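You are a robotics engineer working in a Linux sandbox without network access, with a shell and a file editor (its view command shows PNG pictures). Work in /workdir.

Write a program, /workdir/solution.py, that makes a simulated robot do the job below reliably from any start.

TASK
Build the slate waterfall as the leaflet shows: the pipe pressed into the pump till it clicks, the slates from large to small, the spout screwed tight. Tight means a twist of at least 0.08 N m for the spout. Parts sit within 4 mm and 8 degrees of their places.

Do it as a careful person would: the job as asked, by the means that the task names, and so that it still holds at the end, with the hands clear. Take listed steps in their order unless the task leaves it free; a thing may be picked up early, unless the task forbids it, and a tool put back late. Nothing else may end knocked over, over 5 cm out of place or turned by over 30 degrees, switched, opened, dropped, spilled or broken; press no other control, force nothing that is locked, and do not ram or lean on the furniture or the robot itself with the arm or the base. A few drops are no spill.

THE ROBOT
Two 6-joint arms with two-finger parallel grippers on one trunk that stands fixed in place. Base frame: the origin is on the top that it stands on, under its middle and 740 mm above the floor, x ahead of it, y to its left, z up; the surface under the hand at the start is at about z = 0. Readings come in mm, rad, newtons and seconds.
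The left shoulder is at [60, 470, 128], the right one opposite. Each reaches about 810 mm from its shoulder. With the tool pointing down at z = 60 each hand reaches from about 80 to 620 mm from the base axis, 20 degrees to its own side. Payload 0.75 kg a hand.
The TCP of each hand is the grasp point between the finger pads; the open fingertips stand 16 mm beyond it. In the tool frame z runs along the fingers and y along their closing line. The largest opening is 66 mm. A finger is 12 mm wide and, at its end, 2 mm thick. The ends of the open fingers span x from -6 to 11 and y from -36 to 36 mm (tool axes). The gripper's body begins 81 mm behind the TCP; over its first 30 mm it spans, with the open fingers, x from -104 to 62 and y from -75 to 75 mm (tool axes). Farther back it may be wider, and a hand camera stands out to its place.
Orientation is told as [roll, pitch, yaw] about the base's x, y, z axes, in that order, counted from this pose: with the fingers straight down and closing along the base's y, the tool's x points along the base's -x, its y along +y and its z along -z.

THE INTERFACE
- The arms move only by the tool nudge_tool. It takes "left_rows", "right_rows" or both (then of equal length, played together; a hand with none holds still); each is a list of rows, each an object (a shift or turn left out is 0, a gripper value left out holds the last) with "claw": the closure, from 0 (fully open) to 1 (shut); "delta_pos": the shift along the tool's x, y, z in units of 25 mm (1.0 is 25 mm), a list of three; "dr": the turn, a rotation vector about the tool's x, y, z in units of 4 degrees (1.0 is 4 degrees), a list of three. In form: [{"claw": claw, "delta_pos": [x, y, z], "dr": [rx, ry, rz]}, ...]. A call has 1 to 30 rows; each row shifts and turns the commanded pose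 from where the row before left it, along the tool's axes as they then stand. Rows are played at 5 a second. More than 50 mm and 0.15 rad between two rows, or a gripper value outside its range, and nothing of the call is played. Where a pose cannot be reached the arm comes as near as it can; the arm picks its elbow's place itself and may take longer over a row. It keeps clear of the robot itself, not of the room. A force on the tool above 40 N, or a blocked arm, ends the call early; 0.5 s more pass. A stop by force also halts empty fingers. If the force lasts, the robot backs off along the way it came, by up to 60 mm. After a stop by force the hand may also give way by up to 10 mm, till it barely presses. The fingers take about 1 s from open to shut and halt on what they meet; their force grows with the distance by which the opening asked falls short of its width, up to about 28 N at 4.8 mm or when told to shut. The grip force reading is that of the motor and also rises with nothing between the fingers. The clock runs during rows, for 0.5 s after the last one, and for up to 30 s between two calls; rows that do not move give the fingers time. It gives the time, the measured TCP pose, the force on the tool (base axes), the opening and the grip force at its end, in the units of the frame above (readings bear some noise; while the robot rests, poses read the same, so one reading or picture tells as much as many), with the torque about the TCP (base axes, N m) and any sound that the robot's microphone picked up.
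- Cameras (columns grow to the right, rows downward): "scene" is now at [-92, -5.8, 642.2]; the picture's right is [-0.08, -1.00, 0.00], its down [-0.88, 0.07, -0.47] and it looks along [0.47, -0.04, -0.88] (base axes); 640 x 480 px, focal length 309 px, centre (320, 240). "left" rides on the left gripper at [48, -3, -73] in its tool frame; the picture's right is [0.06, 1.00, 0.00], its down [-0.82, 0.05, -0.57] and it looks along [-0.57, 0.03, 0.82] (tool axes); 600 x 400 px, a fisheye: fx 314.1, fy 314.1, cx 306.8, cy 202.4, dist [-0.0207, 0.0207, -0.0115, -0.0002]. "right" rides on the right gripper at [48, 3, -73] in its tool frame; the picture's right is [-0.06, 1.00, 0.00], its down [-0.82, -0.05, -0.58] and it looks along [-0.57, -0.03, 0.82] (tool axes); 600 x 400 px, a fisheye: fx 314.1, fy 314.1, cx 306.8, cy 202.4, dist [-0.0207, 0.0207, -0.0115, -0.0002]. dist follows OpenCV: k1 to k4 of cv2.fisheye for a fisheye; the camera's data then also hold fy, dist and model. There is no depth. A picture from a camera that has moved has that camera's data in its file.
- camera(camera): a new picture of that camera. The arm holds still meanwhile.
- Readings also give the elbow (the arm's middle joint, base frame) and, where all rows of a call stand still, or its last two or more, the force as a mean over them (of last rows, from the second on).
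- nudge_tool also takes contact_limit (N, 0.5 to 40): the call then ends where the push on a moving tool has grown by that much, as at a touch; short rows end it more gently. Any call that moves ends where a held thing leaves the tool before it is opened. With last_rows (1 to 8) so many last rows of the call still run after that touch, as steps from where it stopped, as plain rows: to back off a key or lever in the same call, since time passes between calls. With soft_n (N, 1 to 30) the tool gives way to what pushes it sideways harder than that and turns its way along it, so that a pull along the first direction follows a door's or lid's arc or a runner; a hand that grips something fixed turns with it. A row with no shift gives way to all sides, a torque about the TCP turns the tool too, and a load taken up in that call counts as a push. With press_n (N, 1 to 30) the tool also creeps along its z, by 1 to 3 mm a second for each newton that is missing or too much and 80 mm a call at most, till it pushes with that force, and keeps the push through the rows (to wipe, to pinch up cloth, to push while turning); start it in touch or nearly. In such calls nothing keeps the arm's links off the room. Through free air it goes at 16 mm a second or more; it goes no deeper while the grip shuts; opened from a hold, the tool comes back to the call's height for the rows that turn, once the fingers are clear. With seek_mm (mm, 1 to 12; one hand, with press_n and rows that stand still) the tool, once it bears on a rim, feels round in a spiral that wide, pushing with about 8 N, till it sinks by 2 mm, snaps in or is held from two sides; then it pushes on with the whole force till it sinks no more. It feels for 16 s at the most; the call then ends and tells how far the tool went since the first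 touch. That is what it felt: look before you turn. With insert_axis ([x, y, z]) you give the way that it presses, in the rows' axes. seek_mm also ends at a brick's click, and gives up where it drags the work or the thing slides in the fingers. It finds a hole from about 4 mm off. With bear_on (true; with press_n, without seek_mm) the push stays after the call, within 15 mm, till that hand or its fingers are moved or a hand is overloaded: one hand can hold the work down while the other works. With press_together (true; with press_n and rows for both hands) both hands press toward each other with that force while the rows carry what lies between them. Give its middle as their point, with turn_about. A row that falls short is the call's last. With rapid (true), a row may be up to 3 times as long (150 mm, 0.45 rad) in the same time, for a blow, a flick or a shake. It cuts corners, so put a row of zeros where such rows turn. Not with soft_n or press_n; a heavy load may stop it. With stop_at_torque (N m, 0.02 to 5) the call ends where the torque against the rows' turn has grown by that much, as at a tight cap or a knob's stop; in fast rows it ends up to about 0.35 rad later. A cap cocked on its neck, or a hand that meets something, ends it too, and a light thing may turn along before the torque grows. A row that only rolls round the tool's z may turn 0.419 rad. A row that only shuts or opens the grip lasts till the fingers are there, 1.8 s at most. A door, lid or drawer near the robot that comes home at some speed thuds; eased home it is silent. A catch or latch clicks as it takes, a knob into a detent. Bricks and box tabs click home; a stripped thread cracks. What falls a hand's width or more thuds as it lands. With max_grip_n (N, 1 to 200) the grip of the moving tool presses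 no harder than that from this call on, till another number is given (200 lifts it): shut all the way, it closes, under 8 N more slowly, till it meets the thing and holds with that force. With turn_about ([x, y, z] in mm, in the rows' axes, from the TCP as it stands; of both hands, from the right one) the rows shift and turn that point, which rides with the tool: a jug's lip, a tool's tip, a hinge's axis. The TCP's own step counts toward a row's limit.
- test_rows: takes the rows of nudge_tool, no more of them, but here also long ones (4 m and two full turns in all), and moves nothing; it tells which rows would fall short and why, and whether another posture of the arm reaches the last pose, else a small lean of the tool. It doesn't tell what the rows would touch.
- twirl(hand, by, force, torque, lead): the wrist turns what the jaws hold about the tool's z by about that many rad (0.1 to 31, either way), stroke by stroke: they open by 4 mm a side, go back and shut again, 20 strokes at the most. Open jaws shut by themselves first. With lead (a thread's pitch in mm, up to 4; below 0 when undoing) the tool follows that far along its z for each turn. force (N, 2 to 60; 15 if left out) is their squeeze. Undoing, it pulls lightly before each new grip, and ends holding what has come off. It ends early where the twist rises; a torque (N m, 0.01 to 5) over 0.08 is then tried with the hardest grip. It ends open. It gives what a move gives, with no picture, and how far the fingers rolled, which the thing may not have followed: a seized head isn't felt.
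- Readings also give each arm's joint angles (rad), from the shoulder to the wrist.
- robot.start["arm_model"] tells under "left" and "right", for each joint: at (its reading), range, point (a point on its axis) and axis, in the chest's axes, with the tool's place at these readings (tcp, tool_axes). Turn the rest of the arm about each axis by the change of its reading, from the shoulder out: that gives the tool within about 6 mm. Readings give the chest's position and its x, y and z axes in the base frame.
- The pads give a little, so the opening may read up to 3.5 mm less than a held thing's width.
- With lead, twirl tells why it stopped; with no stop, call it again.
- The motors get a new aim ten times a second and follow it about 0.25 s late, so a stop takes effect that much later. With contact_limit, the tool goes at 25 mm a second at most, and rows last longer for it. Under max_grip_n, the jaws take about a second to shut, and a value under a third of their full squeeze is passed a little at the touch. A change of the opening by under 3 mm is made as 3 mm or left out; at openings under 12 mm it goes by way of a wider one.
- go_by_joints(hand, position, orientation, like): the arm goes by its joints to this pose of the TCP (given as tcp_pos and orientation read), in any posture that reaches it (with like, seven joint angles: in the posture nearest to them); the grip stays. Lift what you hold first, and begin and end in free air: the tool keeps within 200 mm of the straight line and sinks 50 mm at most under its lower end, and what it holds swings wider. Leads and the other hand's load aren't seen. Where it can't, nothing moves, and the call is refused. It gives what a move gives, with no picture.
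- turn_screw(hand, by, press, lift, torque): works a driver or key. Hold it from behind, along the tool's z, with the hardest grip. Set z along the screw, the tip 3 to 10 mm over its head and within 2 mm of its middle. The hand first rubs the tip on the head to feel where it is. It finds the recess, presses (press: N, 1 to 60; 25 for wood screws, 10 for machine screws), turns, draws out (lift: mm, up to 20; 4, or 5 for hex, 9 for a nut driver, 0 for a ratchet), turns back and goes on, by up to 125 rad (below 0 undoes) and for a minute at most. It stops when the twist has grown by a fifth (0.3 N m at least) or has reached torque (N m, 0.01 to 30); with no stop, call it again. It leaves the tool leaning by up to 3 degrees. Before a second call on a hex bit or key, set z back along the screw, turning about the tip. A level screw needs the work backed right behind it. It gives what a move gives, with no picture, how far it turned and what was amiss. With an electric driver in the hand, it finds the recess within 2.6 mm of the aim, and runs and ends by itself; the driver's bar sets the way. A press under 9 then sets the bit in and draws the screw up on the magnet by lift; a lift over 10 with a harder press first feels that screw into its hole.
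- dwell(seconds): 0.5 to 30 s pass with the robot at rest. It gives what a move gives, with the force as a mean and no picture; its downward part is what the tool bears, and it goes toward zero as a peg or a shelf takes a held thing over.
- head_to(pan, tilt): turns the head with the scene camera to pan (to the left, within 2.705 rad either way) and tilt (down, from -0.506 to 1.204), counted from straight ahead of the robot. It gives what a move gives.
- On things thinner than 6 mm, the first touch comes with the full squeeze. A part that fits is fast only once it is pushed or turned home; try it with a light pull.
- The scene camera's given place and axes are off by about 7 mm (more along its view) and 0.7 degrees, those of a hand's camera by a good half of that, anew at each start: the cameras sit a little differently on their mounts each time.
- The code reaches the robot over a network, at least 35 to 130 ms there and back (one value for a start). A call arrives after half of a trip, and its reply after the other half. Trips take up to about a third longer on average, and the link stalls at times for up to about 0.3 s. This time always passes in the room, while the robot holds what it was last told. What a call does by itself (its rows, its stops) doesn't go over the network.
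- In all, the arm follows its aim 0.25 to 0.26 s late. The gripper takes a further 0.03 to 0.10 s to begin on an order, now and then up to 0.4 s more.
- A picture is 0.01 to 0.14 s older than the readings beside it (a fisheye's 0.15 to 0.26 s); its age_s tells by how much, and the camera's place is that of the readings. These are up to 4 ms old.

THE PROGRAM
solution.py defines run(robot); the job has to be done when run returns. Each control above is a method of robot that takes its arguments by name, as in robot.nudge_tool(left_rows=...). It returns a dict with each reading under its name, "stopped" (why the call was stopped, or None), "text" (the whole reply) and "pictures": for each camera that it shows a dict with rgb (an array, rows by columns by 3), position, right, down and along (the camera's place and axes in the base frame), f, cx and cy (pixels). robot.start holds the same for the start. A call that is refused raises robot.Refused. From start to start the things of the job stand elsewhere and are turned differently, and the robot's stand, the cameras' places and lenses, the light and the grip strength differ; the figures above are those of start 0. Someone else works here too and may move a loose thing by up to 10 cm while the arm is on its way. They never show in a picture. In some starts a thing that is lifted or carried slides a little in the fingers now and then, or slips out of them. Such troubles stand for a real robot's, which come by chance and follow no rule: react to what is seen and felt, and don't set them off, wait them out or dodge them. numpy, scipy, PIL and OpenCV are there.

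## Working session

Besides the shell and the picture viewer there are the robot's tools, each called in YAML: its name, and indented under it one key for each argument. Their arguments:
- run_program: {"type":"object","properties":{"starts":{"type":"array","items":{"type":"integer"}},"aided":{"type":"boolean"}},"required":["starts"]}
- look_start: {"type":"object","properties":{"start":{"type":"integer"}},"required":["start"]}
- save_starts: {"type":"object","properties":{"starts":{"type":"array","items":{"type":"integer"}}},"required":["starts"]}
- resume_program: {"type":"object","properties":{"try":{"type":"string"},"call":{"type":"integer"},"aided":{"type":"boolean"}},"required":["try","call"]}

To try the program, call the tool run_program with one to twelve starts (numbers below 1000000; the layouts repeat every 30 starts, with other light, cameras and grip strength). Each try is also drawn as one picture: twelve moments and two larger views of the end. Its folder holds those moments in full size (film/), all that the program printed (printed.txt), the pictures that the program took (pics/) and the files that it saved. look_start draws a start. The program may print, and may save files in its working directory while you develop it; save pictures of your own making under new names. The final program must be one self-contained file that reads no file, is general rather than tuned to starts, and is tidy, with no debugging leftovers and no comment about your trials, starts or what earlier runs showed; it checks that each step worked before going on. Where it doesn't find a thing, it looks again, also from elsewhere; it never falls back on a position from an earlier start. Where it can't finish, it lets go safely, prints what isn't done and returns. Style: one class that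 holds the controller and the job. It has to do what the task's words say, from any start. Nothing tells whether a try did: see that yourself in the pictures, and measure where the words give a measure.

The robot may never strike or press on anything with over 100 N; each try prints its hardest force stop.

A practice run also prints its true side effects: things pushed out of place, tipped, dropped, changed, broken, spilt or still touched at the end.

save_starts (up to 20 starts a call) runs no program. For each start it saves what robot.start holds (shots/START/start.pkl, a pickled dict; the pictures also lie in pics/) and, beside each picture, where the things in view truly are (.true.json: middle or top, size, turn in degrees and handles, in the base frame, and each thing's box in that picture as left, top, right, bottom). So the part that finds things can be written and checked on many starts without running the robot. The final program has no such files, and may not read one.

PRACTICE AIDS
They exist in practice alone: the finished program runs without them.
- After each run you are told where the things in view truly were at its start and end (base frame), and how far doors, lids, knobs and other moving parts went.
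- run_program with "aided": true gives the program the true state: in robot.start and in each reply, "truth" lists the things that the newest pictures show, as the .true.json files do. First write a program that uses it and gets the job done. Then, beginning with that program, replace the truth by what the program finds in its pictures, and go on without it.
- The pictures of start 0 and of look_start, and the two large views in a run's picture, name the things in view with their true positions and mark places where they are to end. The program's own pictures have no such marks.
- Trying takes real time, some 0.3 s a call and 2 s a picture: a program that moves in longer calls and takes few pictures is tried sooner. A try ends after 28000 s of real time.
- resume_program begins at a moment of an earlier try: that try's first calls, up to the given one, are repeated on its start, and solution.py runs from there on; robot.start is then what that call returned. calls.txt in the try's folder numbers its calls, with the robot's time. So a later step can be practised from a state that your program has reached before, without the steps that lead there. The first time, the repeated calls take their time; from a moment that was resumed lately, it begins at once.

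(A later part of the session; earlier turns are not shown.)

run_program:
  starts: [216,217,260,265,240,242,219,220]
  aided: true

```text
start 216: the program ran to its end; ended at 2562 s after 2398 calls; force stops 0; side effects: none; picture: runs/070_start216/film.png
truly, at the start (base frame, mm): waterfall basin middle [335.0, 201.0, 28.0], turned -73.0 degrees; cordless pump middle [190.0, 378.0, 17.0], turned -64.0 degrees; filter jacket middle [87.0, 600.0, 13.0], turned -141.0 degrees; basin deck middle [417.0, 512.0, 11.0], turned 85.0 degrees; largest slate middle [105.0, 161.0, 5.0], turned -65.0 degrees; spacer middle [344.0, -140.0, 7.0], turned -102.0 degrees; large slate middle [100.0, 14.0, 5.0], turned 93.0 degrees; spacer middle [472.0, 114.0, 7.0], turned 3.0 degrees; middle slate middle [429.0, -35.0, 5.0], turned -144.0 degrees; spacer middle [478.0, -145.0, 7.0], turned -100.0 degrees; small slate middle [551.0, -65.0, 5.0], turned -38.0 degrees; spacer middle [419.0, -204.0, 7.0], turned -157.0 degrees; smallest slate middle [383.0, -304.0, 5.0], turned 95.0 degrees; plant cup middle [544.0, -215.0, 33.0], turned 129.0 degrees; plant cup middle [343.0, -68.0, 33.0], turned -87.0 degrees; riser pipe middle [279.0, 533.0, 84.0], turned -126.0 degrees
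truly, at the end (base frame, mm): waterfall basin middle [335.0, 201.0, 28.0], turned -73.0 degrees; basin deck middle [336.0, 201.0, 57.0], turned 107.0 degrees; largest slate middle [336.0, 200.0, 72.0], turned -73.0 degrees; large slate middle [336.0, 200.0, 96.0], turned 167.0 degrees; spacer middle [336.0, 200.0, 156.0], turned 154.0 degrees; middle slate middle [336.0, 200.0, 120.0], turned -133.0 degrees; small slate middle [335.0, 200.0, 144.0], turned 126.0 degrees; smallest slate middle [336.0, 200.0, 168.0], turned -160.0 degrees; plant cup middle [402.0, 139.0, 56.0], turned 130.0 degrees; plant cup middle [270.0, 262.0, 56.0], turned -40.0 degrees; spout middle [335.0, 201.0, 189.0], turned -116.0 degrees; wiper head middle [55.0, 835.0, 23.0], turned -90.0 degrees; garden base middle [305.0, -680.0, 12.0], turned -90.0 degrees; pipe holder middle [279.0, 533.0, 15.0], turned -126.0 degrees; cottage middle [250.0, -485.0, 26.0], turned -90.0 degrees; rake head middle [105.0, 895.0, 22.0], turned -90.0 degrees
The waterfall is built.
rec 1 tests 767 END t=2562 cpu=107 pics=193 mem=360

start 217: the program ran to its end; ended at 2077 s after 1939 calls; force stops 0; side effects: none; picture: runs/070_start217/film.png
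truly, at the start (base frame, mm): waterfall basin middle [217.0, 177.0, 28.0], turned 157.0 degrees; cordless pump middle [190.0, 352.0, 17.0], turned 34.0 degrees; filter jacket middle [115.0, 629.0, 13.0], turned 165.0 degrees; basin deck middle [385.0, 487.0, 11.0], turned -97.0 degrees; largest slate middle [445.0, -78.0, 5.0], turned 65.0 degrees; spacer middle [557.0, -51.0, 7.0], turned -167.0 degrees; large slate middle [415.0, 220.0, 5.0], turned 120.0 degrees; spacer middle [515.0, -206.0, 7.0], turned 134.0 degrees; middle slate middle [163.0, -271.0, 5.0], turned -135.0 degrees; spacer middle [404.0, 106.0, 7.0], turned -127.0 degrees; small slate middle [629.0, -117.0, 5.0], turned 20.0 degrees; spacer middle [653.0, -40.0, 7.0], turned 140.0 degrees; smallest slate middle [292.0, -163.0, 5.0], turned 9.0 degrees; plant cup middle [292.0, -231.0, 33.0], turned 88.0 degrees; plant cup middle [461.0, 54.0, 33.0], turned 174.0 degrees; riser pipe middle [204.0, 520.0, 84.0], turned -69.0 degrees
truly, at the end (base frame, mm): waterfall basin middle [218.0, 177.0, 28.0], turned 157.0 degrees; basin deck middle [218.0, 176.0, 57.0], turned -23.0 degrees; largest slate middle [218.0, 177.0, 72.0], turned 157.0 degrees; large slate middle [218.0, 177.0, 96.0], turned -142.0 degrees; middle slate middle [218.0, 177.0, 120.0], turned -85.0 degrees; small slate middle [218.0, 177.0, 144.0], turned -4.0 degrees; smallest slate middle [218.0, 177.0, 168.0], turned -113.0 degrees; plant cup middle [128.0, 165.0, 56.0], turned -103.0 degrees; plant cup middle [307.0, 188.0, 56.0], turned 58.0 degrees; spout middle [218.0, 177.0, 189.0], turned -146.0 degrees; wiper head middle [55.0, 835.0, 23.0], turned -90.0 degrees; pipe holder middle [203.0, 515.0, 15.0], turned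 -69.0 degrees; garden base middle [305.0, -680.0, 12.0], turned -90.0 degrees; cottage middle [250.0, -485.0, 26.0], turned -90.0 degrees; brush head middle [5.0, 895.0, 20.0], turned -90.0 degrees; fir trunk middle [335.0, -495.0, 34.0], turned -90.0 degrees
The waterfall is built.
rec 3 tests 516 END t=2077 cpu=103 pics=173 mem=360

start 260: the program ran to its end; ended at 1986 s after 1784 calls; force stops 0; side effects: none; picture: runs/070_start260/film.png
truly, at the start (base frame, mm): waterfall basin middle [270.0, -2.0, 28.0], turned -88.0 degrees; cordless pump middle [391.0, 26.0, 17.0], turned 176.0 degrees; filter jacket middle [138.0, 207.0, 13.0], turned 40.0 degrees; basin deck middle [357.0, 244.0, 11.0], turned -93.0 degrees; largest slate middle [107.0, -10.0, 5.0], turned 73.0 degrees; spacer middle [522.0, -357.0, 7.0], turned -100.0 degrees; large slate middle [376.0, -188.0, 5.0], turned 28.0 degrees; spacer middle [192.0, -248.0, 7.0], turned 91.0 degrees; middle slate middle [262.0, -191.0, 5.0], turned -85.0 degrees; spacer middle [385.0, -59.0, 7.0], turned -85.0 degrees; small slate middle [204.0, -319.0, 5.0], turned 152.0 degrees; spacer middle [225.0, -432.0, 7.0], turned 162.0 degrees; smallest slate middle [400.0, -311.0, 5.0], turned -116.0 degrees; plant cup middle [72.0, -256.0, 33.0], turned 68.0 degrees; plant cup middle [322.0, -384.0, 33.0], turned -146.0 degrees; riser pipe middle [222.0, 330.0, 84.0], turned -64.0 degrees
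truly, at the end (base frame, mm): waterfall basin middle [271.0, -2.0, 28.0], turned -88.0 degrees; basin deck middle [271.0, -2.0, 57.0], turned -88.0 degrees; largest slate middle [271.0, -2.0, 72.0], turned -89.0 degrees; large slate middle [271.0, -2.0, 96.0], turned 152.0 degrees; middle slate middle [271.0, -2.0, 120.0], turned -149.0 degrees; small slate middle [271.0, -2.0, 144.0], turned 110.0 degrees; smallest slate middle [271.0, -2.0, 168.0], turned -177.0 degrees; plant cup middle [319.0, -78.0, 56.0], turned 114.0 degrees; plant cup middle [223.0, 75.0, 56.0], turned -114.0 degrees; spout middle [271.0, -2.0, 189.0], turned 20.0 degrees; cottage middle [200.0, -685.0, 26.0], turned -90.0 degrees; rake head middle [55.0, 695.0, 22.0], turned -90.0 degrees; wiper head middle [5.0, 635.0, 23.0], turned -90.0 degrees; cottage roof middle [200.0, -590.0, 16.0], turned -90.0 degrees; fir trunk middle [285.0, -695.0, 34.0], turned -90.0 degrees; chimney middle [210.0, -520.0, 19.0], turned -90.0 degrees
The waterfall is built.
rec 1 tests 368 END t=1986 cpu=77 pics=166 mem=355

start 265: the program ran to its end; ended at 1987 s after 1500 calls; force stops 0; side effects: none; picture: runs/070_start265/film.png
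truly, at the start (base frame, mm): waterfall basin middle [345.0, 80.0, 28.0], turned -96.0 degrees; cordless pump middle [67.0, 181.0, 17.0], turned 25.0 degrees; filter jacket middle [144.0, 327.0, 13.0], turned 79.0 degrees; basin deck middle [414.0, 354.0, 11.0], turned 90.0 degrees; largest slate middle [137.0, 46.0, 5.0], turned 26.0 degrees; spacer middle [396.0, -88.0, 7.0], turned 176.0 degrees; large slate middle [313.0, -86.0, 5.0], turned 175.0 degrees; spacer middle [408.0, -187.0, 7.0], turned 105.0 degrees; middle slate middle [251.0, 292.0, 5.0], turned -18.0 degrees; spacer middle [472.0, 92.0, 7.0], turned 145.0 degrees; small slate middle [139.0, -140.0, 5.0], turned -27.0 degrees; spacer middle [318.0, -176.0, 7.0], turned 128.0 degrees; smallest slate middle [96.0, -249.0, 5.0], turned -130.0 degrees; plant cup middle [473.0, -186.0, 33.0], turned 104.0 degrees; plant cup middle [277.0, -363.0, 33.0], turned -61.0 degrees; riser pipe middle [272.0, 479.0, 84.0], turned -81.0 degrees
truly, at the end (base frame, mm): waterfall basin middle [345.0, 80.0, 28.0], turned -96.0 degrees; basin deck middle [345.0, 80.0, 57.0], turned 84.0 degrees; largest slate middle [346.0, 80.0, 72.0], turned 84.0 degrees; large slate middle [345.0, 80.0, 96.0], turned 143.0 degrees; middle slate middle [345.0, 80.0, 120.0], turned 22.0 degrees; spacer middle [345.0, 80.0, 156.0], turned 108.0 degrees; small slate middle [345.0, 80.0, 144.0], turned -76.0 degrees; smallest slate middle [345.0, 80.0, 168.0], turned -6.0 degrees; plant cup middle [383.0, -3.0, 56.0], turned -171.0 degrees; plant cup middle [308.0, 162.0, 56.0], turned 50.0 degrees; spout middle [345.0, 80.0, 189.0], turned 45.0 degrees; wiper head middle [55.0, 735.0, 23.0], turned -90.0 degrees; rake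 head middle [105.0, 795.0, 22.0], turned -90.0 degrees; cottage middle [250.0, -585.0, 26.0], turned -90.0 degrees; brush head middle [5.0, 795.0, 20.0], turned -90.0 degrees; fir trunk middle [335.0, -595.0, 34.0], turned -90.0 degrees
The waterfall is built.
rec 1 tests 142 END t=1987 cpu=72 pics=166 mem=372

start 240: the program ran to its end; ended at 1765 s after 1526 calls; force stops 0; side effects: none; picture: runs/070_start240/film.png
truly, at the start (base frame, mm): waterfall basin middle [178.0, 9.0, 28.0], turned 2.0 degrees; cordless pump middle [396.0, 75.0, 17.0], turned -100.0 degrees; filter jacket middle [35.0, 168.0, 13.0], turned -119.0 degrees; basin deck middle [334.0, 295.0, 11.0], turned -90.0 degrees; largest slate middle [189.0, -203.0, 5.0], turned -84.0 degrees; spacer middle [347.0, -129.0, 7.0], turned -92.0 degrees; large slate middle [414.0, -182.0, 5.0], turned -84.0 degrees; spacer middle [355.0, -453.0, 7.0], turned 47.0 degrees; middle slate middle [386.0, -47.0, 5.0], turned 47.0 degrees; spacer middle [357.0, -303.0, 7.0], turned -123.0 degrees; small slate middle [31.0, -131.0, 5.0], turned -117.0 degrees; spacer middle [438.0, -363.0, 7.0], turned -86.0 degrees; smallest slate middle [276.0, -313.0, 5.0], turned 160.0 degrees; plant cup middle [161.0, -342.0, 33.0], turned -166.0 degrees; plant cup middle [349.0, -509.0, 33.0], turned -8.0 degrees; riser pipe middle [158.0, 322.0, 84.0], turned -101.0 degrees
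truly, at the end (base frame, mm): waterfall basin middle [178.0, 10.0, 28.0], turned 2.0 degrees; basin deck middle [177.0, 10.0, 57.0], turned 2.0 degrees; largest slate middle [178.0, 10.0, 72.0], turned 2.0 degrees; spacer middle [178.0, 10.0, 108.0], turned -75.0 degrees; large slate middle [178.0, 10.0, 96.0], turned -118.0 degrees; middle slate middle [178.0, 10.0, 120.0], turned 123.0 degrees; small slate middle [178.0, 10.0, 144.0], turned -158.0 degrees; spacer middle [178.0, 10.0, 156.0], turned -68.0 degrees; smallest slate middle [178.0, 10.0, 168.0], turned -88.0 degrees; plant cup middle [254.0, 59.0, 56.0], turned 58.0 degrees; plant cup middle [100.0, -38.0, 56.0], turned -100.0 degrees; riser pipe middle [178.0, 10.0, 105.0], turned 35.0 degrees; spout middle [178.0, 10.0, 189.0], turned 116.0 degrees; cottage middle [200.0, -685.0, 26.0], turned -90.0 degrees; rake head middle [55.0, 695.0, 22.0], turned -90.0 degrees; wiper head middle [5.0, 635.0, 23.0], turned -90.0 degrees
The waterfall is built.
rec 2 tests 265 END t=1765 cpu=64 pics=145 mem=338

start 242: the program ran to its end; ended at 1803 s after 1643 calls; force stops 0; side effects: none; picture: runs/070_start242/film.png
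truly, at the start (base frame, mm): waterfall basin middle [286.0, 12.0, 28.0], turned -85.0 degrees; cordless pump middle [442.0, 16.0, 17.0], turned 48.0 degrees; filter jacket middle [112.0, 22.0, 13.0], turned 101.0 degrees; basin deck middle [373.0, 255.0, 11.0], turned -94.0 degrees; largest slate middle [240.0, -215.0, 5.0], turned -90.0 degrees; spacer middle [506.0, -321.0, 7.0], turned -64.0 degrees; large slate middle [459.0, -503.0, 5.0], turned -24.0 degrees; spacer middle [46.0, -291.0, 7.0], turned 81.0 degrees; middle slate middle [45.0, -136.0, 5.0], turned 86.0 degrees; spacer middle [171.0, -325.0, 7.0], turned -16.0 degrees; small slate middle [431.0, -348.0, 5.0], turned 8.0 degrees; spacer middle [357.0, -202.0, 7.0], turned -127.0 degrees; smallest slate middle [437.0, -157.0, 5.0], turned 172.0 degrees; plant cup middle [436.0, -257.0, 33.0], turned -176.0 degrees; plant cup middle [556.0, -411.0, 33.0], turned 120.0 degrees; riser pipe middle [214.0, 358.0, 84.0], turned -60.0 degrees
truly, at the end (base frame, mm): waterfall basin middle [286.0, 13.0, 28.0], turned -85.0 degrees; basin deck middle [286.0, 13.0, 57.0], turned -85.0 degrees; largest slate middle [286.0, 13.0, 72.0], turned -86.0 degrees; large slate middle [286.0, 13.0, 96.0], turned 153.0 degrees; middle slate middle [286.0, 14.0, 120.0], turned 33.0 degrees; spacer middle [286.0, 14.0, 156.0], turned 106.0 degrees; small slate middle [286.0, 14.0, 144.0], turned 113.0 degrees; smallest slate middle [286.0, 14.0, 168.0], turned -180.0 degrees; plant cup middle [338.0, -60.0, 56.0], turned -81.0 degrees; plant cup middle [233.0, 87.0, 56.0], turned 172.0 degrees; spout middle [286.0, 13.0, 189.0], turned 89.0 degrees; wiper head middle [55.0, 635.0, 23.0], turned -90.0 degrees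; rake head middle [105.0, 695.0, 22.0], turned -90.0 degrees; brush head middle [5.0, 695.0, 20.0], turned -90.0 degrees; cottage middle [250.0, -685.0, 26.0], turned -90.0 degrees; cottage roof middle [250.0, -590.0, 16.0], turned -90.0 degrees
The waterfall is built.
rec 2 tests 267 END t=1803 cpu=65 pics=159 mem=345

start 219: the program ran to its end; ended at 2043 s after 1937 calls; force stops 0; side effects: none; picture: runs/070_start219/film.png
truly, at the start (base frame, mm): waterfall basin middle [299.0, 54.0, 28.0], turned -26.0 degrees; cordless pump middle [314.0, 298.0, 17.0], turned 110.0 degrees; filter jacket middle [190.0, 352.0, 13.0], turned -4.0 degrees; basin deck middle [391.0, 436.0, 11.0], turned -170.0 degrees; largest slate middle [301.0, -198.0, 5.0], turned 10.0 degrees; spacer middle [229.0, -118.0, 7.0], turned 6.0 degrees; large slate middle [422.0, -372.0, 5.0], turned -1.0 degrees; spacer middle [375.0, -124.0, 7.0], turned -144.0 degrees; middle slate middle [104.0, -268.0, 5.0], turned -70.0 degrees; spacer middle [219.0, -333.0, 7.0], turned 147.0 degrees; small slate middle [608.0, -290.0, 5.0], turned -106.0 degrees; spacer middle [290.0, -296.0, 7.0], turned 84.0 degrees; smallest slate middle [119.0, 73.0, 5.0], turned -81.0 degrees; plant cup middle [128.0, -46.0, 33.0], turned 96.0 degrees; plant cup middle [478.0, -293.0, 33.0], turned -46.0 degrees; riser pipe middle [218.0, 426.0, 84.0], turned -101.0 degrees
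truly, at the end (base frame, mm): waterfall basin middle [299.0, 53.0, 28.0], turned -26.0 degrees; basin deck middle [300.0, 54.0, 57.0], turned -26.0 degrees; largest slate middle [300.0, 54.0, 72.0], turned 154.0 degrees; large slate middle [300.0, 54.0, 96.0], turned 35.0 degrees; middle slate middle [299.0, 54.0, 120.0], turned 94.0 degrees; small slate middle [300.0, 53.0, 144.0], turned 174.0 degrees; smallest slate middle [299.0, 53.0, 168.0], turned -118.0 degrees; plant cup middle [389.0, 61.0, 56.0], turned 71.0 degrees; plant cup middle [209.0, 46.0, 56.0], turned -74.0 degrees; spout middle [299.0, 54.0, 189.0], turned -84.0 degrees; tamper head middle [105.0, 685.0, 21.0], turned -90.0 degrees; wiper head middle [5.0, 685.0, 23.0], turned -90.0 degrees; cottage middle [200.0, -635.0, 26.0], turned -90.0 degrees; rake head middle [55.0, 745.0, 22.0], turned -90.0 degrees; cottage roof middle [200.0, -540.0, 16.0], turned -90.0 degrees; fir trunk middle [285.0, -645.0, 34.0], turned -90.0 degrees
The waterfall is built.
rec 1 tests 572 END t=2043 cpu=82 pics=158 mem=351

start 220: the program ran to its end; ended at 1817 s after 1403 calls; force stops 0; side effects: none; picture: runs/070_start220/film.png
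truly, at the start (base frame, mm): waterfall basin middle [300.0, 7.0, 28.0], turned -95.0 degrees; cordless pump middle [463.0, 42.0, 17.0], turned -125.0 degrees; filter jacket middle [189.0, 269.0, 13.0], turned -119.0 degrees; basin deck middle [351.0, 245.0, 11.0], turned 87.0 degrees; largest slate middle [263.0, -223.0, 5.0], turned -114.0 degrees; spacer middle [467.0, -69.0, 7.0], turned 158.0 degrees; large slate middle [436.0, -511.0, 5.0], turned 22.0 degrees; spacer middle [458.0, -268.0, 7.0], turned -43.0 degrees; middle slate middle [382.0, -196.0, 5.0], turned 118.0 degrees; spacer middle [471.0, -116.0, 7.0], turned 107.0 degrees; small slate middle [260.0, -360.0, 5.0], turned -28.0 degrees; spacer middle [148.0, -236.0, 7.0], turned 46.0 degrees; smallest slate middle [216.0, -453.0, 5.0], turned -113.0 degrees; plant cup middle [155.0, -130.0, 33.0], turned -171.0 degrees; plant cup middle [504.0, -424.0, 33.0], turned -85.0 degrees; riser pipe middle [187.0, 370.0, 84.0], turned -118.0 degrees
truly, at the end (base frame, mm): waterfall basin middle [300.0, 7.0, 28.0], turned -95.0 degrees; basin deck middle [300.0, 7.0, 57.0], turned 85.0 degrees; largest slate middle [301.0, 7.0, 72.0], turned -95.0 degrees; spacer middle [301.0, 7.0, 108.0], turned 155.0 degrees; large slate middle [301.0, 7.0, 96.0], turned -36.0 degrees; middle slate middle [301.0, 7.0, 120.0], turned 23.0 degrees; spacer middle [301.0, 7.0, 132.0], turned 130.0 degrees; small slate middle [301.0, 7.0, 144.0], turned 104.0 degrees; spacer middle [301.0, 7.0, 84.0], turned 100.0 degrees; smallest slate middle [301.0, 7.0, 168.0], turned -7.0 degrees; plant cup middle [339.0, -74.0, 56.0], turned -84.0 degrees; plant cup middle [261.0, 89.0, 56.0], turned 5.0 degrees; riser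 pipe middle [300.0, 7.0, 105.0], turned -94.0 degrees; spout middle [300.0, 7.0, 189.0], turned 159.0 degrees; wiper head middle [55.0, 635.0, 23.0], turned -90.0 degrees; rake head middle [105.0, 695.0, 22.0], turned -90.0 degrees
The waterfall is built.
rec 3 tests 65 END t=1817 cpu=62 pics=144 mem=333
```

```bash
cd /workdir; ls; wc -l src/*.py; cat build.sh; awk 'length>120' src/*.py | head
```

```text
build.sh
dev
lg
mkexp
pics
runs
shots
solution.py
src
src_040
src_049
src_051
src_054
src_055
src_058
src_065
st
start0
view
   235 src/a_math.py
   217 src/b_edges.py
   180 src/c_parts.py
   125 src/d_find.py
    59 src/e_adjust.py
   107 src/f_space.py
  1279 src/g_job.py
  2202 total
#!/bin/bash
cd /workdir; cat src/[a-z]_*.py > solution.py; [ "$1" = final ] || cat dev/hook.py >> solution.py; python3 -c "import solution"
```

```bash
cd /workdir; sed -n 1,420p src/g_job.py
```

```text
# ---------------------------------------------------------------- the job
# A check that fails raises a RuntimeError. After any trouble the hands are freed and the step is tried again.

PARKED = {hand: backward(hand, make_pose((115, side * 665, 300), tool_axes(side * 1.3)))
          for hand, side in zip(HANDS, (1, -1))}
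SCENE_PANS = (-0.4, 0.05, 0.5)
CLUTTER_HEIGHT = 70
TRAVEL_HEIGHT = 100
CALIBRATION_VIEWS = ((0, 60, 330), (0, 85, 300), (-60, 65, 300), (60, 65, 300), (0, 42, 280), (-115, 70, 280),
                     (115, 70, 280), (-85, 45, 260), (85, 45, 260), (30, 40, 380), (-30, 40, 380), (0, 70, 400),
                     (0, 35, 450), (-40, 50, 330), (40, 50, 330), (160, 65, 280), (25, 35, 300), (-25, 35, 300),
                     (20, 50, 420), (-20, 50, 420), (40, 26, 350), (-20, 26, 430), (0, 26, 300), (0, 35, 360),
                     (0, 40, 480, 35), (0, 40, 480, -35), (0, 28, 420, 35), (0, 28, 420, -35), (25, 28, 480),
                     (-25, 28, 480), (0, 45, 520), (10, 35, 380, 25), (-10, 35, 380, -25))
TAP_OFFSETS = np.array([math.sqrt(k) * (turn(2, 2.4 * k) @ (1, 0, 0)) * (0.5, 0.35, 0) for k in range(30)])
SINKS = [upright(0, 0, z) for z in (0, -4, -8, 4)]
SHIFTS = [upright(5, 0), upright(-5, 0),
          *(upright(0, 0, 0, angle) for size in np.radians([3, 6, 10, 16]) for angle in (size, -size))]
SWINGS = [upright(0, 0, 8) @ make_pose(rotation=turn(1, angle)) @ upright(0, 0, -8)
          for size in (0.12, 0.26, 0.4, 0.55) for angle in (size, -size)]
PAD = np.array([2.5, 0, 11])
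PUSHES = (8, 15, 20, 25, 30)
STROKE_LEANS = np.radians([0, 10, 18, 26, 34, 42])
STROKE_STEP = math.radians(12)
MOST_TURN = 6 * 2 * math.pi
GRIP_SLACK = math.radians(2)
ATTEMPTS = 7


def leanings(pose):
    """The ways in which the pipe may lean from this foot."""
    return [make_pose(pose[:3, 3], from_rotvec([*lean, 0]) @ turn(2, yaw_of(pose)))
            for lean in [(0, 0), *circle(0.04, count=6), *circle(0.08, count=12)]]


def doubts(thing):
    """What one view leaves open, as poses to start from and a spread: how the pipe leans in its stand,
    or how far along its length, and which way round, a fallen part lies."""
    shape = SHAPES[thing.kind]
    if thing.kind == "pipe":
        return leanings(thing.pose), [1, 1, 0, 0.03, 0.03, 0]
    return [thing.pose @ upright(share * shape.size[0], 0, 0, yaw) for share in np.linspace(-0.25, 0.25, 11)
            for yaw in (0, math.pi)], slide_spread(shape)


def resists(twists):
    """Whether the last few twists, noisy as they are, show a thread that is tight."""
    return any(sum(twists[-count:]) > 0.2 + 0.06 * count for count in range(1, 6))


class Builder:
    """Drives the two arms and builds the waterfall."""

    def __init__(self, robot):
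        self.robot = robot
        self.random = np.random.default_rng(0)
        self.arms = {hand: Record(calibration=np.zeros(len(CALIBRATION_SPREAD)), sightings=[], held=None, parked=False)
                     for hand in HANDS}
        self.clicked = self.tight = False
        self.basin_lost = True
        self.note(robot.start)
        for hand, arm in self.arms.items():
            arm.aim = arm.q
            arm.mount = inverse(forward(hand, arm.q)) @ make_view(robot.start["pictures"][hand]).pose
        self.leaflets, self.stands, self.hints, self.refuted, self.loose, self.built = [], [], [], [], [], []
        self.basin = self.sighted_by = self.plan = None
        self.overviews, self.setbacks, self.remarks, self.tested = [], [], [], {}
        self.regions = dict.fromkeys(KIT, TABLE)
        self.wall = wall_behind(upright(470, 0))

    # ------------------------------------------------------------ readings and moves

    def note(self, reply):
        self.clicked |= any(sound in str(reply.get("heard")) for sound in ("snap", "click"))
        for hand, arm in self.arms.items():
            axes = Rotation.from_euler("xyz", reply[f"{hand}_orientation"]).as_matrix() @ TOOL_DOWN
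            coarse = np.delete(reply[f"{hand}_joint angles"], 2) * JOINT_SIGN[hand]
            fine = backward(hand, make_pose(reply[f"{hand}_tcp_pos"], axes))
            arm.q = fine if fine is not None and np.abs(fine - coarse).max() < 0.01 else coarse
            arm.opening, arm.force = reply[f"{hand}_grip_width"], np.array(reply[f"{hand}_contact_force"])
            arm.twist = -axes[:, 2] @ reply[f"{hand}_moment"]
        return reply

    def call(self, control, **arguments):
        """Uses one of the robot's controls and notes the readings that it gives."""
        try:
            return self.note(getattr(self.robot, control)(**arguments))
        except self.robot.Refused as refusal:
            raise RuntimeError(f"the robot refused {control}: {refusal}") from None

    def tool(self, hand):
        return make_pose(*true_tool(hand, self.arms[hand].q, self.arms[hand].calibration))

    def joints_for(self, hand, pose):
        """The motor readings that truly put the tool at this pose, or None if the arm can't take it."""
        calibration = self.arms[hand].calibration
        q = backward(hand, inverse(base_error(hand, calibration)) @ pose)
        if q is None:
            return None
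        q = q - joint_errors(q - calibration[:6], calibration)
        return q if self.allowed(q) else None

    @staticmethod
    def allowed(q):
        return bool(((q > JOINT_LOW) & (q < JOINT_HIGH)).all())

    def rows_along(self, hand, poses):
        """The rows that take the commanded pose through these poses."""
        poses = [forward(hand, self.arms[hand].aim), *poses]
        return [{"delta_pos": (step[:3, 3] / 25).tolist(), "dr": (to_rotvec(step[:3, :3]) / math.radians(4)).tolist()}
                for step in (inverse(before) @ after for before, after in zip(poses, poses[1:]))]

    def play(self, hand, path):
        """Sends the arm through a list of joint vectors, one for each row; too long a step gets more rows."""
        arm, poses = self.arms[hand], []
        for before, after in zip([arm.aim, *path], path):
            step = inverse(forward(hand, before)) @ forward(hand, after)
            count = int(max(norm(step[:3, 3]) / 42, norm(to_rotvec(step[:3, :3])) / 0.125)) + 1
            poses += [forward(hand, q) for q in np.linspace(before, after, count + 1)[1:]]
        rows, arm.parked = self.rows_along(hand, poses), False
        for first in range(0, len(rows), 30):
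            reply = self.call("nudge_tool", **{f"{hand}_rows": rows[first:first + 30]})
            if reply["stopped"] or "would meet" in reply["text"]:
                arm.aim = arm.q
                raise RuntimeError(f"the {hand} arm was stopped: {reply['stopped'] or 'too near to the robot'}")
        arm.aim = path[-1]

    def accepted(self, hand, path, opening):
        """Asks the robot whether it would go down along this path of joint vectors, given from the bottom up."""
        key = (hand, *np.round(path[0], 2), round(opening))
        if key not in self.tested:
            joints = [*np.linspace(self.arms[hand].aim, path[-1], 10)[1:], *path[::-1]]
            rows = [dict(row, claw=1 - opening / FULL_OPENING)
                    for row in self.rows_along(hand, [forward(hand, q) for q in joints])]
            try:
                self.tested[key] = "fall short" not in self.robot.test_rows(**{f"{hand}_rows": rows})["text"]
            except self.robot.Refused:
                return False
        return self.tested[key]

    def sweep(self, hand, corners, pace=1.0):
        """Moves smoothly through joint vectors, straight from one to the next, and comes to rest."""
        corners = np.array([self.arms[hand].q, *corners])
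        fine = np.vstack([corners[:1], *(np.linspace(a, b, 12)[1:] for a, b in zip(corners, corners[1:]))])
        tcp, axes = chain(hand, fine)[2:]
        swivels = norm(to_rotvec(axes[1:] @ axes[:-1].transpose(0, 2, 1)))
        effort = np.maximum(norm(np.diff(tcp, axis=0)) / 33, swivels / 0.1)
        along = np.r_[0, np.cumsum(effort + 1e-6)] / pace
        speeds = np.minimum(1, 0.35 * np.arange(1, math.ceil(along[-1]) + 4))
        speeds = np.minimum(speeds, speeds[::-1])
        marks = np.r_[0, np.cumsum(speeds) / speeds.sum()] * along[-1]
        path = np.stack([np.interp(marks, along, joint) for joint in fine.T], 1)
        aims = path[1:] + lead(hand, path[1:], way_of(np.diff(path, axis=0)))
        self.play(hand, [*aims, aims[-1]])

    def rezero(self, hand):
        """Sets the commanded pose anew, since rows only tell steps from it."""
        aim = self.arms[hand].aim
        pose = forward(hand, aim)
        orientation = Rotation.from_matrix(pose[:3, :3] @ TOOL_DOWN).as_euler("xyz")
        self.call("go_by_joints", hand=hand, position=pose[:3, 3].tolist(), orientation=orientation.tolist(),
                  like=np.insert(aim * JOINT_SIGN[hand], 2, 0).tolist())

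    def set_opening(self, hand, opening, **options):
        row = {"claw": float(np.clip(1 - opening / FULL_OPENING, 0, 1))}
        self.call("nudge_tool", **{f"{hand}_rows": [row, row]}, **options)

    def slide(self, hand, pose, pace=0.7):
        """Moves the tool along a straight line."""
        start = self.tool(hand)
        swivel = to_rotvec(pose[:3, :3] @ start[:3, :3].T)
        count = int(norm(pose[:3, 3] - start[:3, 3]) // 15) + 1
        path = [self.joints_for(hand, make_pose(start[:3, 3] + share * (pose - start)[:3, 3],
                                                from_rotvec(share * swivel) @ start[:3, :3]))
                for share in np.arange(1, count + 1) / count]
        if any(q is None for q in path):
            raise RuntimeError(f"the {hand} arm can't reach along its line")
        self.sweep(hand, path, pace)

    def steer(self, hand, pose, point=(0, 0, 0), held_up=math.inf):
        """One small, exact step toward a pose; tells by how much `point` of the tool has missed its place.
        If that stays less than `held_up` too high, what each joint lacks trims its lead for further steps."""
        arm, goal = self.arms[hand], self.joints_for(hand, pose)
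        if goal is None:
            raise RuntimeError(f"the {hand} arm can't reach its goal")
        way = way_of(goal - arm.q)
        shares = np.array([1 + way, 1 - way]) / 2
        self.play(hand, [goal + lead(hand, goal, way) + (shares * arm.trim).sum(0)])
        miss = apply(self.tool(hand), point) - apply(pose, point)
        if miss[2] < held_up:
            arm.trim += 0.35 * shares * np.clip(goal - arm.q, -0.008, 0.008)
        return miss

    def begin_steering(self, hand):
        self.rezero(hand)
        self.arms[hand].trim = np.zeros((2, 6))

    # ------------------------------------------------------------ free space

    def screens(self, *without):
        """The boxes of all known things but these."""
        things = [thing for thing in (*self.leaflets, *self.stands, *self.loose, *self.built)
                  if not any(thing is x for x in without)]
        return [box for thing in things for box in boxes_of(thing, any(thing is x for x in self.loose))]

    def obstacles(self, *without):
        return [*FIXTURES, self.wall, *self.screens(*without)]

    def clearance(self, hand, path, boxes, balls, floor=-100.0):
        """For each joint vector, how far the arm keeps from the boxes and above the floor."""
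        path = np.atleast_2d(path)
        centres, radii = arm_balls(hand, path + joint_errors(path, self.arms[hand].calibration), balls)
        return np.minimum(gaps(centres, radii, boxes), centres[..., 2] - radii - floor).min(1)

    def balls(self, hand):
        arm = self.arms[hand]
        return np.vstack([hand_balls(arm.opening)] + ([balls_of(arm.held.kind, arm.held.pose)] if arm.held else []))

    def route(self, hand, goal):
        """Joint vectors to pass on the way to the goal, well clear of everything; None if there is no such way."""
        start, boxes, balls = self.arms[hand].q, self.obstacles(), self.balls(hand)
        ends = self.clearance(hand, [start, goal], boxes, balls, CLUTTER_HEIGHT)
        if ends[1] < 8:
            return None
        for attempt in range(80):
            shares = ([], [0.5], [0.15, 0.85])[min(attempt, 2 - attempt % 2)]
            middles = [start + (goal - start) * share for share in shares]
            lift = self.random.uniform(0, 0.6) * np.array([0, -1, 0, 0, 0.6, 0])
            corners = np.array([start, *(q + lift + self.random.normal(size=6) * attempt / 250 for q in middles), goal])
            if not self.allowed(corners[1:]):
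                continue
            path = np.vstack([np.linspace(a, b, int(np.abs(b - a).max() / 0.05) + 3)
                              for a, b in zip(corners, corners[1:])])
            along = np.r_[0, np.cumsum(norm(np.diff(chain(hand, path)[2], axis=0)))]
            needed = np.minimum(np.minimum(ends[0] - 3 + 0.15 * along, ends[1] - 3 + 0.15 * (along[-1] - along)), 28)
            if (self.clearance(hand, path, boxes, balls, CLUTTER_HEIGHT) >= needed).all():
                return corners[1:]
        return None

    def travel(self, hand, goal):
        """Takes the arm to these joint angles, the other one being parked. Tells whether there was a way."""
        if goal is None:
            return False
        corners = self.route(hand, goal)
        if corners is None:
            return False
        if goal is not PARKED[hand]:
            self.park(OTHER[hand])
        self.sweep(hand, corners, 0.85 if self.arms[hand].held else 1.0)
        if np.abs(self.arms[hand].q - goal).max() > 0.05:
            self.rezero(hand)
        return True

    def park(self, hand):
        if not self.arms[hand].parked:
            if not self.travel(hand, PARKED[hand]):
                raise RuntimeError(f"the {hand} arm finds no way to its rest")
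            self.arms[hand].parked = True

    # ------------------------------------------------------------ pictures

    def picture(self, hand):
        arm = self.arms[hand]
        self.call("dwell", seconds=0.5)
        view = make_view(self.robot.camera(camera=hand)["pictures"][hand])
        fine = backward(hand, view.pose @ inverse(arm.mount))
        arm.q = fine if fine is not None and np.abs(fine - arm.q).max() < 0.01 else arm.q
        view.hand, view.q, view.mount = hand, arm.q, arm.mount
        view.pose = true_mount(arm.mount, arm.calibration)
        for side in (1, -1):
            hide(view, (FINGER_CORNERS + (0, arm.opening / 2, 0)) * (1, side, 1), 3 if arm.sightings else 15)
        view.pose = self.tool(hand) @ view.pose
        hide_robot(view, self.arms)
        return view

    def look(self, hand, point, options):
        """A picture of a point from the first of the options that the arm can take; None if it can take none.
        Each is the azimuth from the arm's own direction and the elevation in degrees, the distance, and perhaps
        an angle by which the camera aims past the point."""
        arm = self.arms[hand]
        eye = true_mount(arm.mount, arm.calibration)[:3, 3]
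        outward = math.atan2(*(point - SHOULDER[hand])[1::-1])
        for option in options:
            azimuth, elevation, distance, past = (*option, 0)[:4]
            heading, slope = outward + math.radians(azimuth), math.radians(elevation)
            axes = tool_axes(heading + math.radians(past), math.radians(65 + abs(past) / 3) - slope)
            sight = turn(2, heading) @ (math.cos(slope), 0, -math.sin(slope))
            q = self.joints_for(hand, make_pose(point - distance * sight - axes @ eye, axes))
            if q is not None and self.clearance(hand, q, self.obstacles(), self.balls(hand), CLUTTER_HEIGHT)[0] > 22 \
                    and self.travel(hand, q):
                if arm.held is None and arm.opening < FULL_OPENING - 4:
                    self.set_opening(hand, FULL_OPENING)
                return self.picture(hand)
        return None

    def look_down(self, hand, point, distance):
        """A picture from above, a little different each time."""
        aside, higher = self.random.uniform(-1, 1, 2) * (15, 5)
        options = [(azimuth + aside, elevation + higher, distance + extra) for elevation in (70, 60, 80, 50, 42)
                   for extra in (0, 50, 110) for azimuth in (0, 50, -50, 100, -100, 150, -150)]
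        return self.look(hand, point, options)

    def look_aslant(self, hand, point, distance, side):
        """A picture from one side, a little different each time."""
        aside, higher = self.random.uniform(-1, 1, 2) * (7, 3)
        options = [(side * azimuth + aside, elevation + higher, distance + extra) for extra in (0, 40, 90)
                   for elevation in (50, 42, 60, 35) for azimuth in (45, 65, 30, 90, 15, 120)]
        return self.look(hand, point, options)

    # ------------------------------------------------------------ finding things

    def survey(self):
        """Takes stock of the table with the scene camera."""
        for hand in HANDS:
            self.park(hand)
        views = []
        for pan in SCENE_PANS:
            self.call("head_to", pan=pan, tilt=1.0)
            self.call("dwell", seconds=0.5)
            views.append(make_view(self.robot.camera(camera="scene")["pictures"]["scene"]))
            hide_robot(views[-1], self.arms)
        if not self.leaflets:
            self.locate_leaflets(views)
        self.add_hints(views)
        if self.basin_lost:
            self.locate_basin(max(gather(views, "basin"), key=lambda hint: hint.score, default=None))
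        self.overviews = views
        for view in views:
            self.mark_strangers(view)

    def mark_strangers(self, view):
        """Notes for each pixel whether it shows, or lies next to, something that isn't known."""
        unexplained = Record(lens=view.lens, pose=view.pose, free=clutter(view))
        for box in (*FEET, *self.screens(), make_box(self.basin.pose, SHAPES["basin"].size)):
            half = 1.08 * (box.half + box.rounding) + (10, 10, 1)
            unit = prism(circle(2, count=12) if box.cylinder else rectangle(2, 2), -1, 1)
            hide(unexplained, apply(inverse(box.frame), unit * half))
        speck = np.ones((5, 5) if view.hand else (1, 1))
        solid = cv2.erode(cv2.morphologyEx(unexplained.free, cv2.MORPH_CLOSE, speck), speck)
        view.strangers = cv2.dilate(solid, np.ones((13, 13) if view.hand else (5, 5)))

    def locate_leaflets(self, views):
        """Finds the job's leaflet, which stands before the wall, and those of the kits to either side."""
        for corners in [(400, -350), (640, 550)], [(400, -1200), (640, -450)], [(230, 700), (480, 1250)]:
            hint = max(gather(views, "leaflet", corners), key=lambda hint: hint.score, default=None)
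            if hint and hint.score > 0.3:
                self.leaflets.append(hint)
                if corners[0][1] < 0 < corners[1][1]:
                    self.wall = wall_behind(hint.pose)

    def locate_basin(self, hint):
        """Takes the best hint for the basin, at first or after it has been moved."""
        if hint and hint.score > 0.45:
            if self.basin is None:
                self.basin = Record(kind="basin", pose=hint.pose, step=None)
                self.built.append(self.basin)
            self.move_work(nearest_stance("basin", hint.pose, self.basin.pose))
            self.sort_hints()
        elif self.basin is None:
            raise RuntimeError("the basin wasn't found")
        self.basin_lost = False

    def lose_basin(self, trouble):
        self.basin_lost, self.sighted_by = True, None
        raise RuntimeError(trouble)

    def wanted(self, kind):
        return KIT[standing(kind)] - sum(thing.kind == standing(kind) for thing in self.built)

    def add_hints(self, views, corners=TABLE, kinds=KIT):
        """Notes where the parts that are still wanted may be, each looked for in its own region."""
        for view in views:
            for leaflet in self.leaflets:
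                hide(view, apply(leaflet.pose, LEAFLET_CORNERS), 1)
        for kind, region in self.regions.items():
            if standing(kind) in kinds and self.wanted(kind):
                self.hints += [hint for hint in gather(views, kind, np.clip(corners, *region))
                               if sum(old.kind == kind and apart(hint, old) < 20 for old in self.refuted) < 2]
        self.sort_hints()

    def sort_hints(self):
        """Takes the best hints that don't contradict each other for the loose things."""
        self.loose = []
        for hint in sorted(self.hints, key=lambda hint: -hint.score):
            if hint.score > 0.45 and len(self.at_hand(standing(hint.kind))) < self.wanted(hint.kind) \
                    and not any(overlap(hint, thing) for thing in self.loose + self.built):
                self.loose.append(hint)

    def at_hand(self, kind):
        return [thing for thing in self.loose if standing(thing.kind) == kind]

    def forget(self, thing, kinds=SHAPES):
        self.hints = [hint for hint in self.hints if hint.kind not in kinds or apart(hint, thing) > 20]
        self.sort_hints()

    def nearer_hand(self, point):
        return min(HANDS, key=lambda hand: norm(point[:2] - SHOULDER[hand][:2]))

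    def find(self, kind):
        """A loose thing of this kind, confirmed from close by. Looks again, and from elsewhere, as needed."""
        searches = self.searches(kind)
        while True:
            if self.at_hand(kind):
                thing = max(self.at_hand(kind), key=lambda thing: thing.score)
                if self.confirm(self.nearer_hand(thing.pose[:3, 3]), thing):
                    return thing
            elif not next(searches, False):
                raise RuntimeError(f"no {kind} was found")

    def searches(self, kind):
        """Each turn of this generator looks for hints in one more way."""
        self.survey()
        yield True
        beyond = self.basin.pose[:2, 3] * (1, 1.2) + (130, 0)
        for x, y in [beyond, (130, 660), (230, 470), (230, -470), (380, 620), (400, 330), (150, 220), (150, -220),
                     (400, -250), (600, -250), (400, 0), (600, 330), (420, -500), (100, 0), (130, -640)]:
            self.scan(np.array([min(x, 560), y, 0.0]), kind)
            yield True
```

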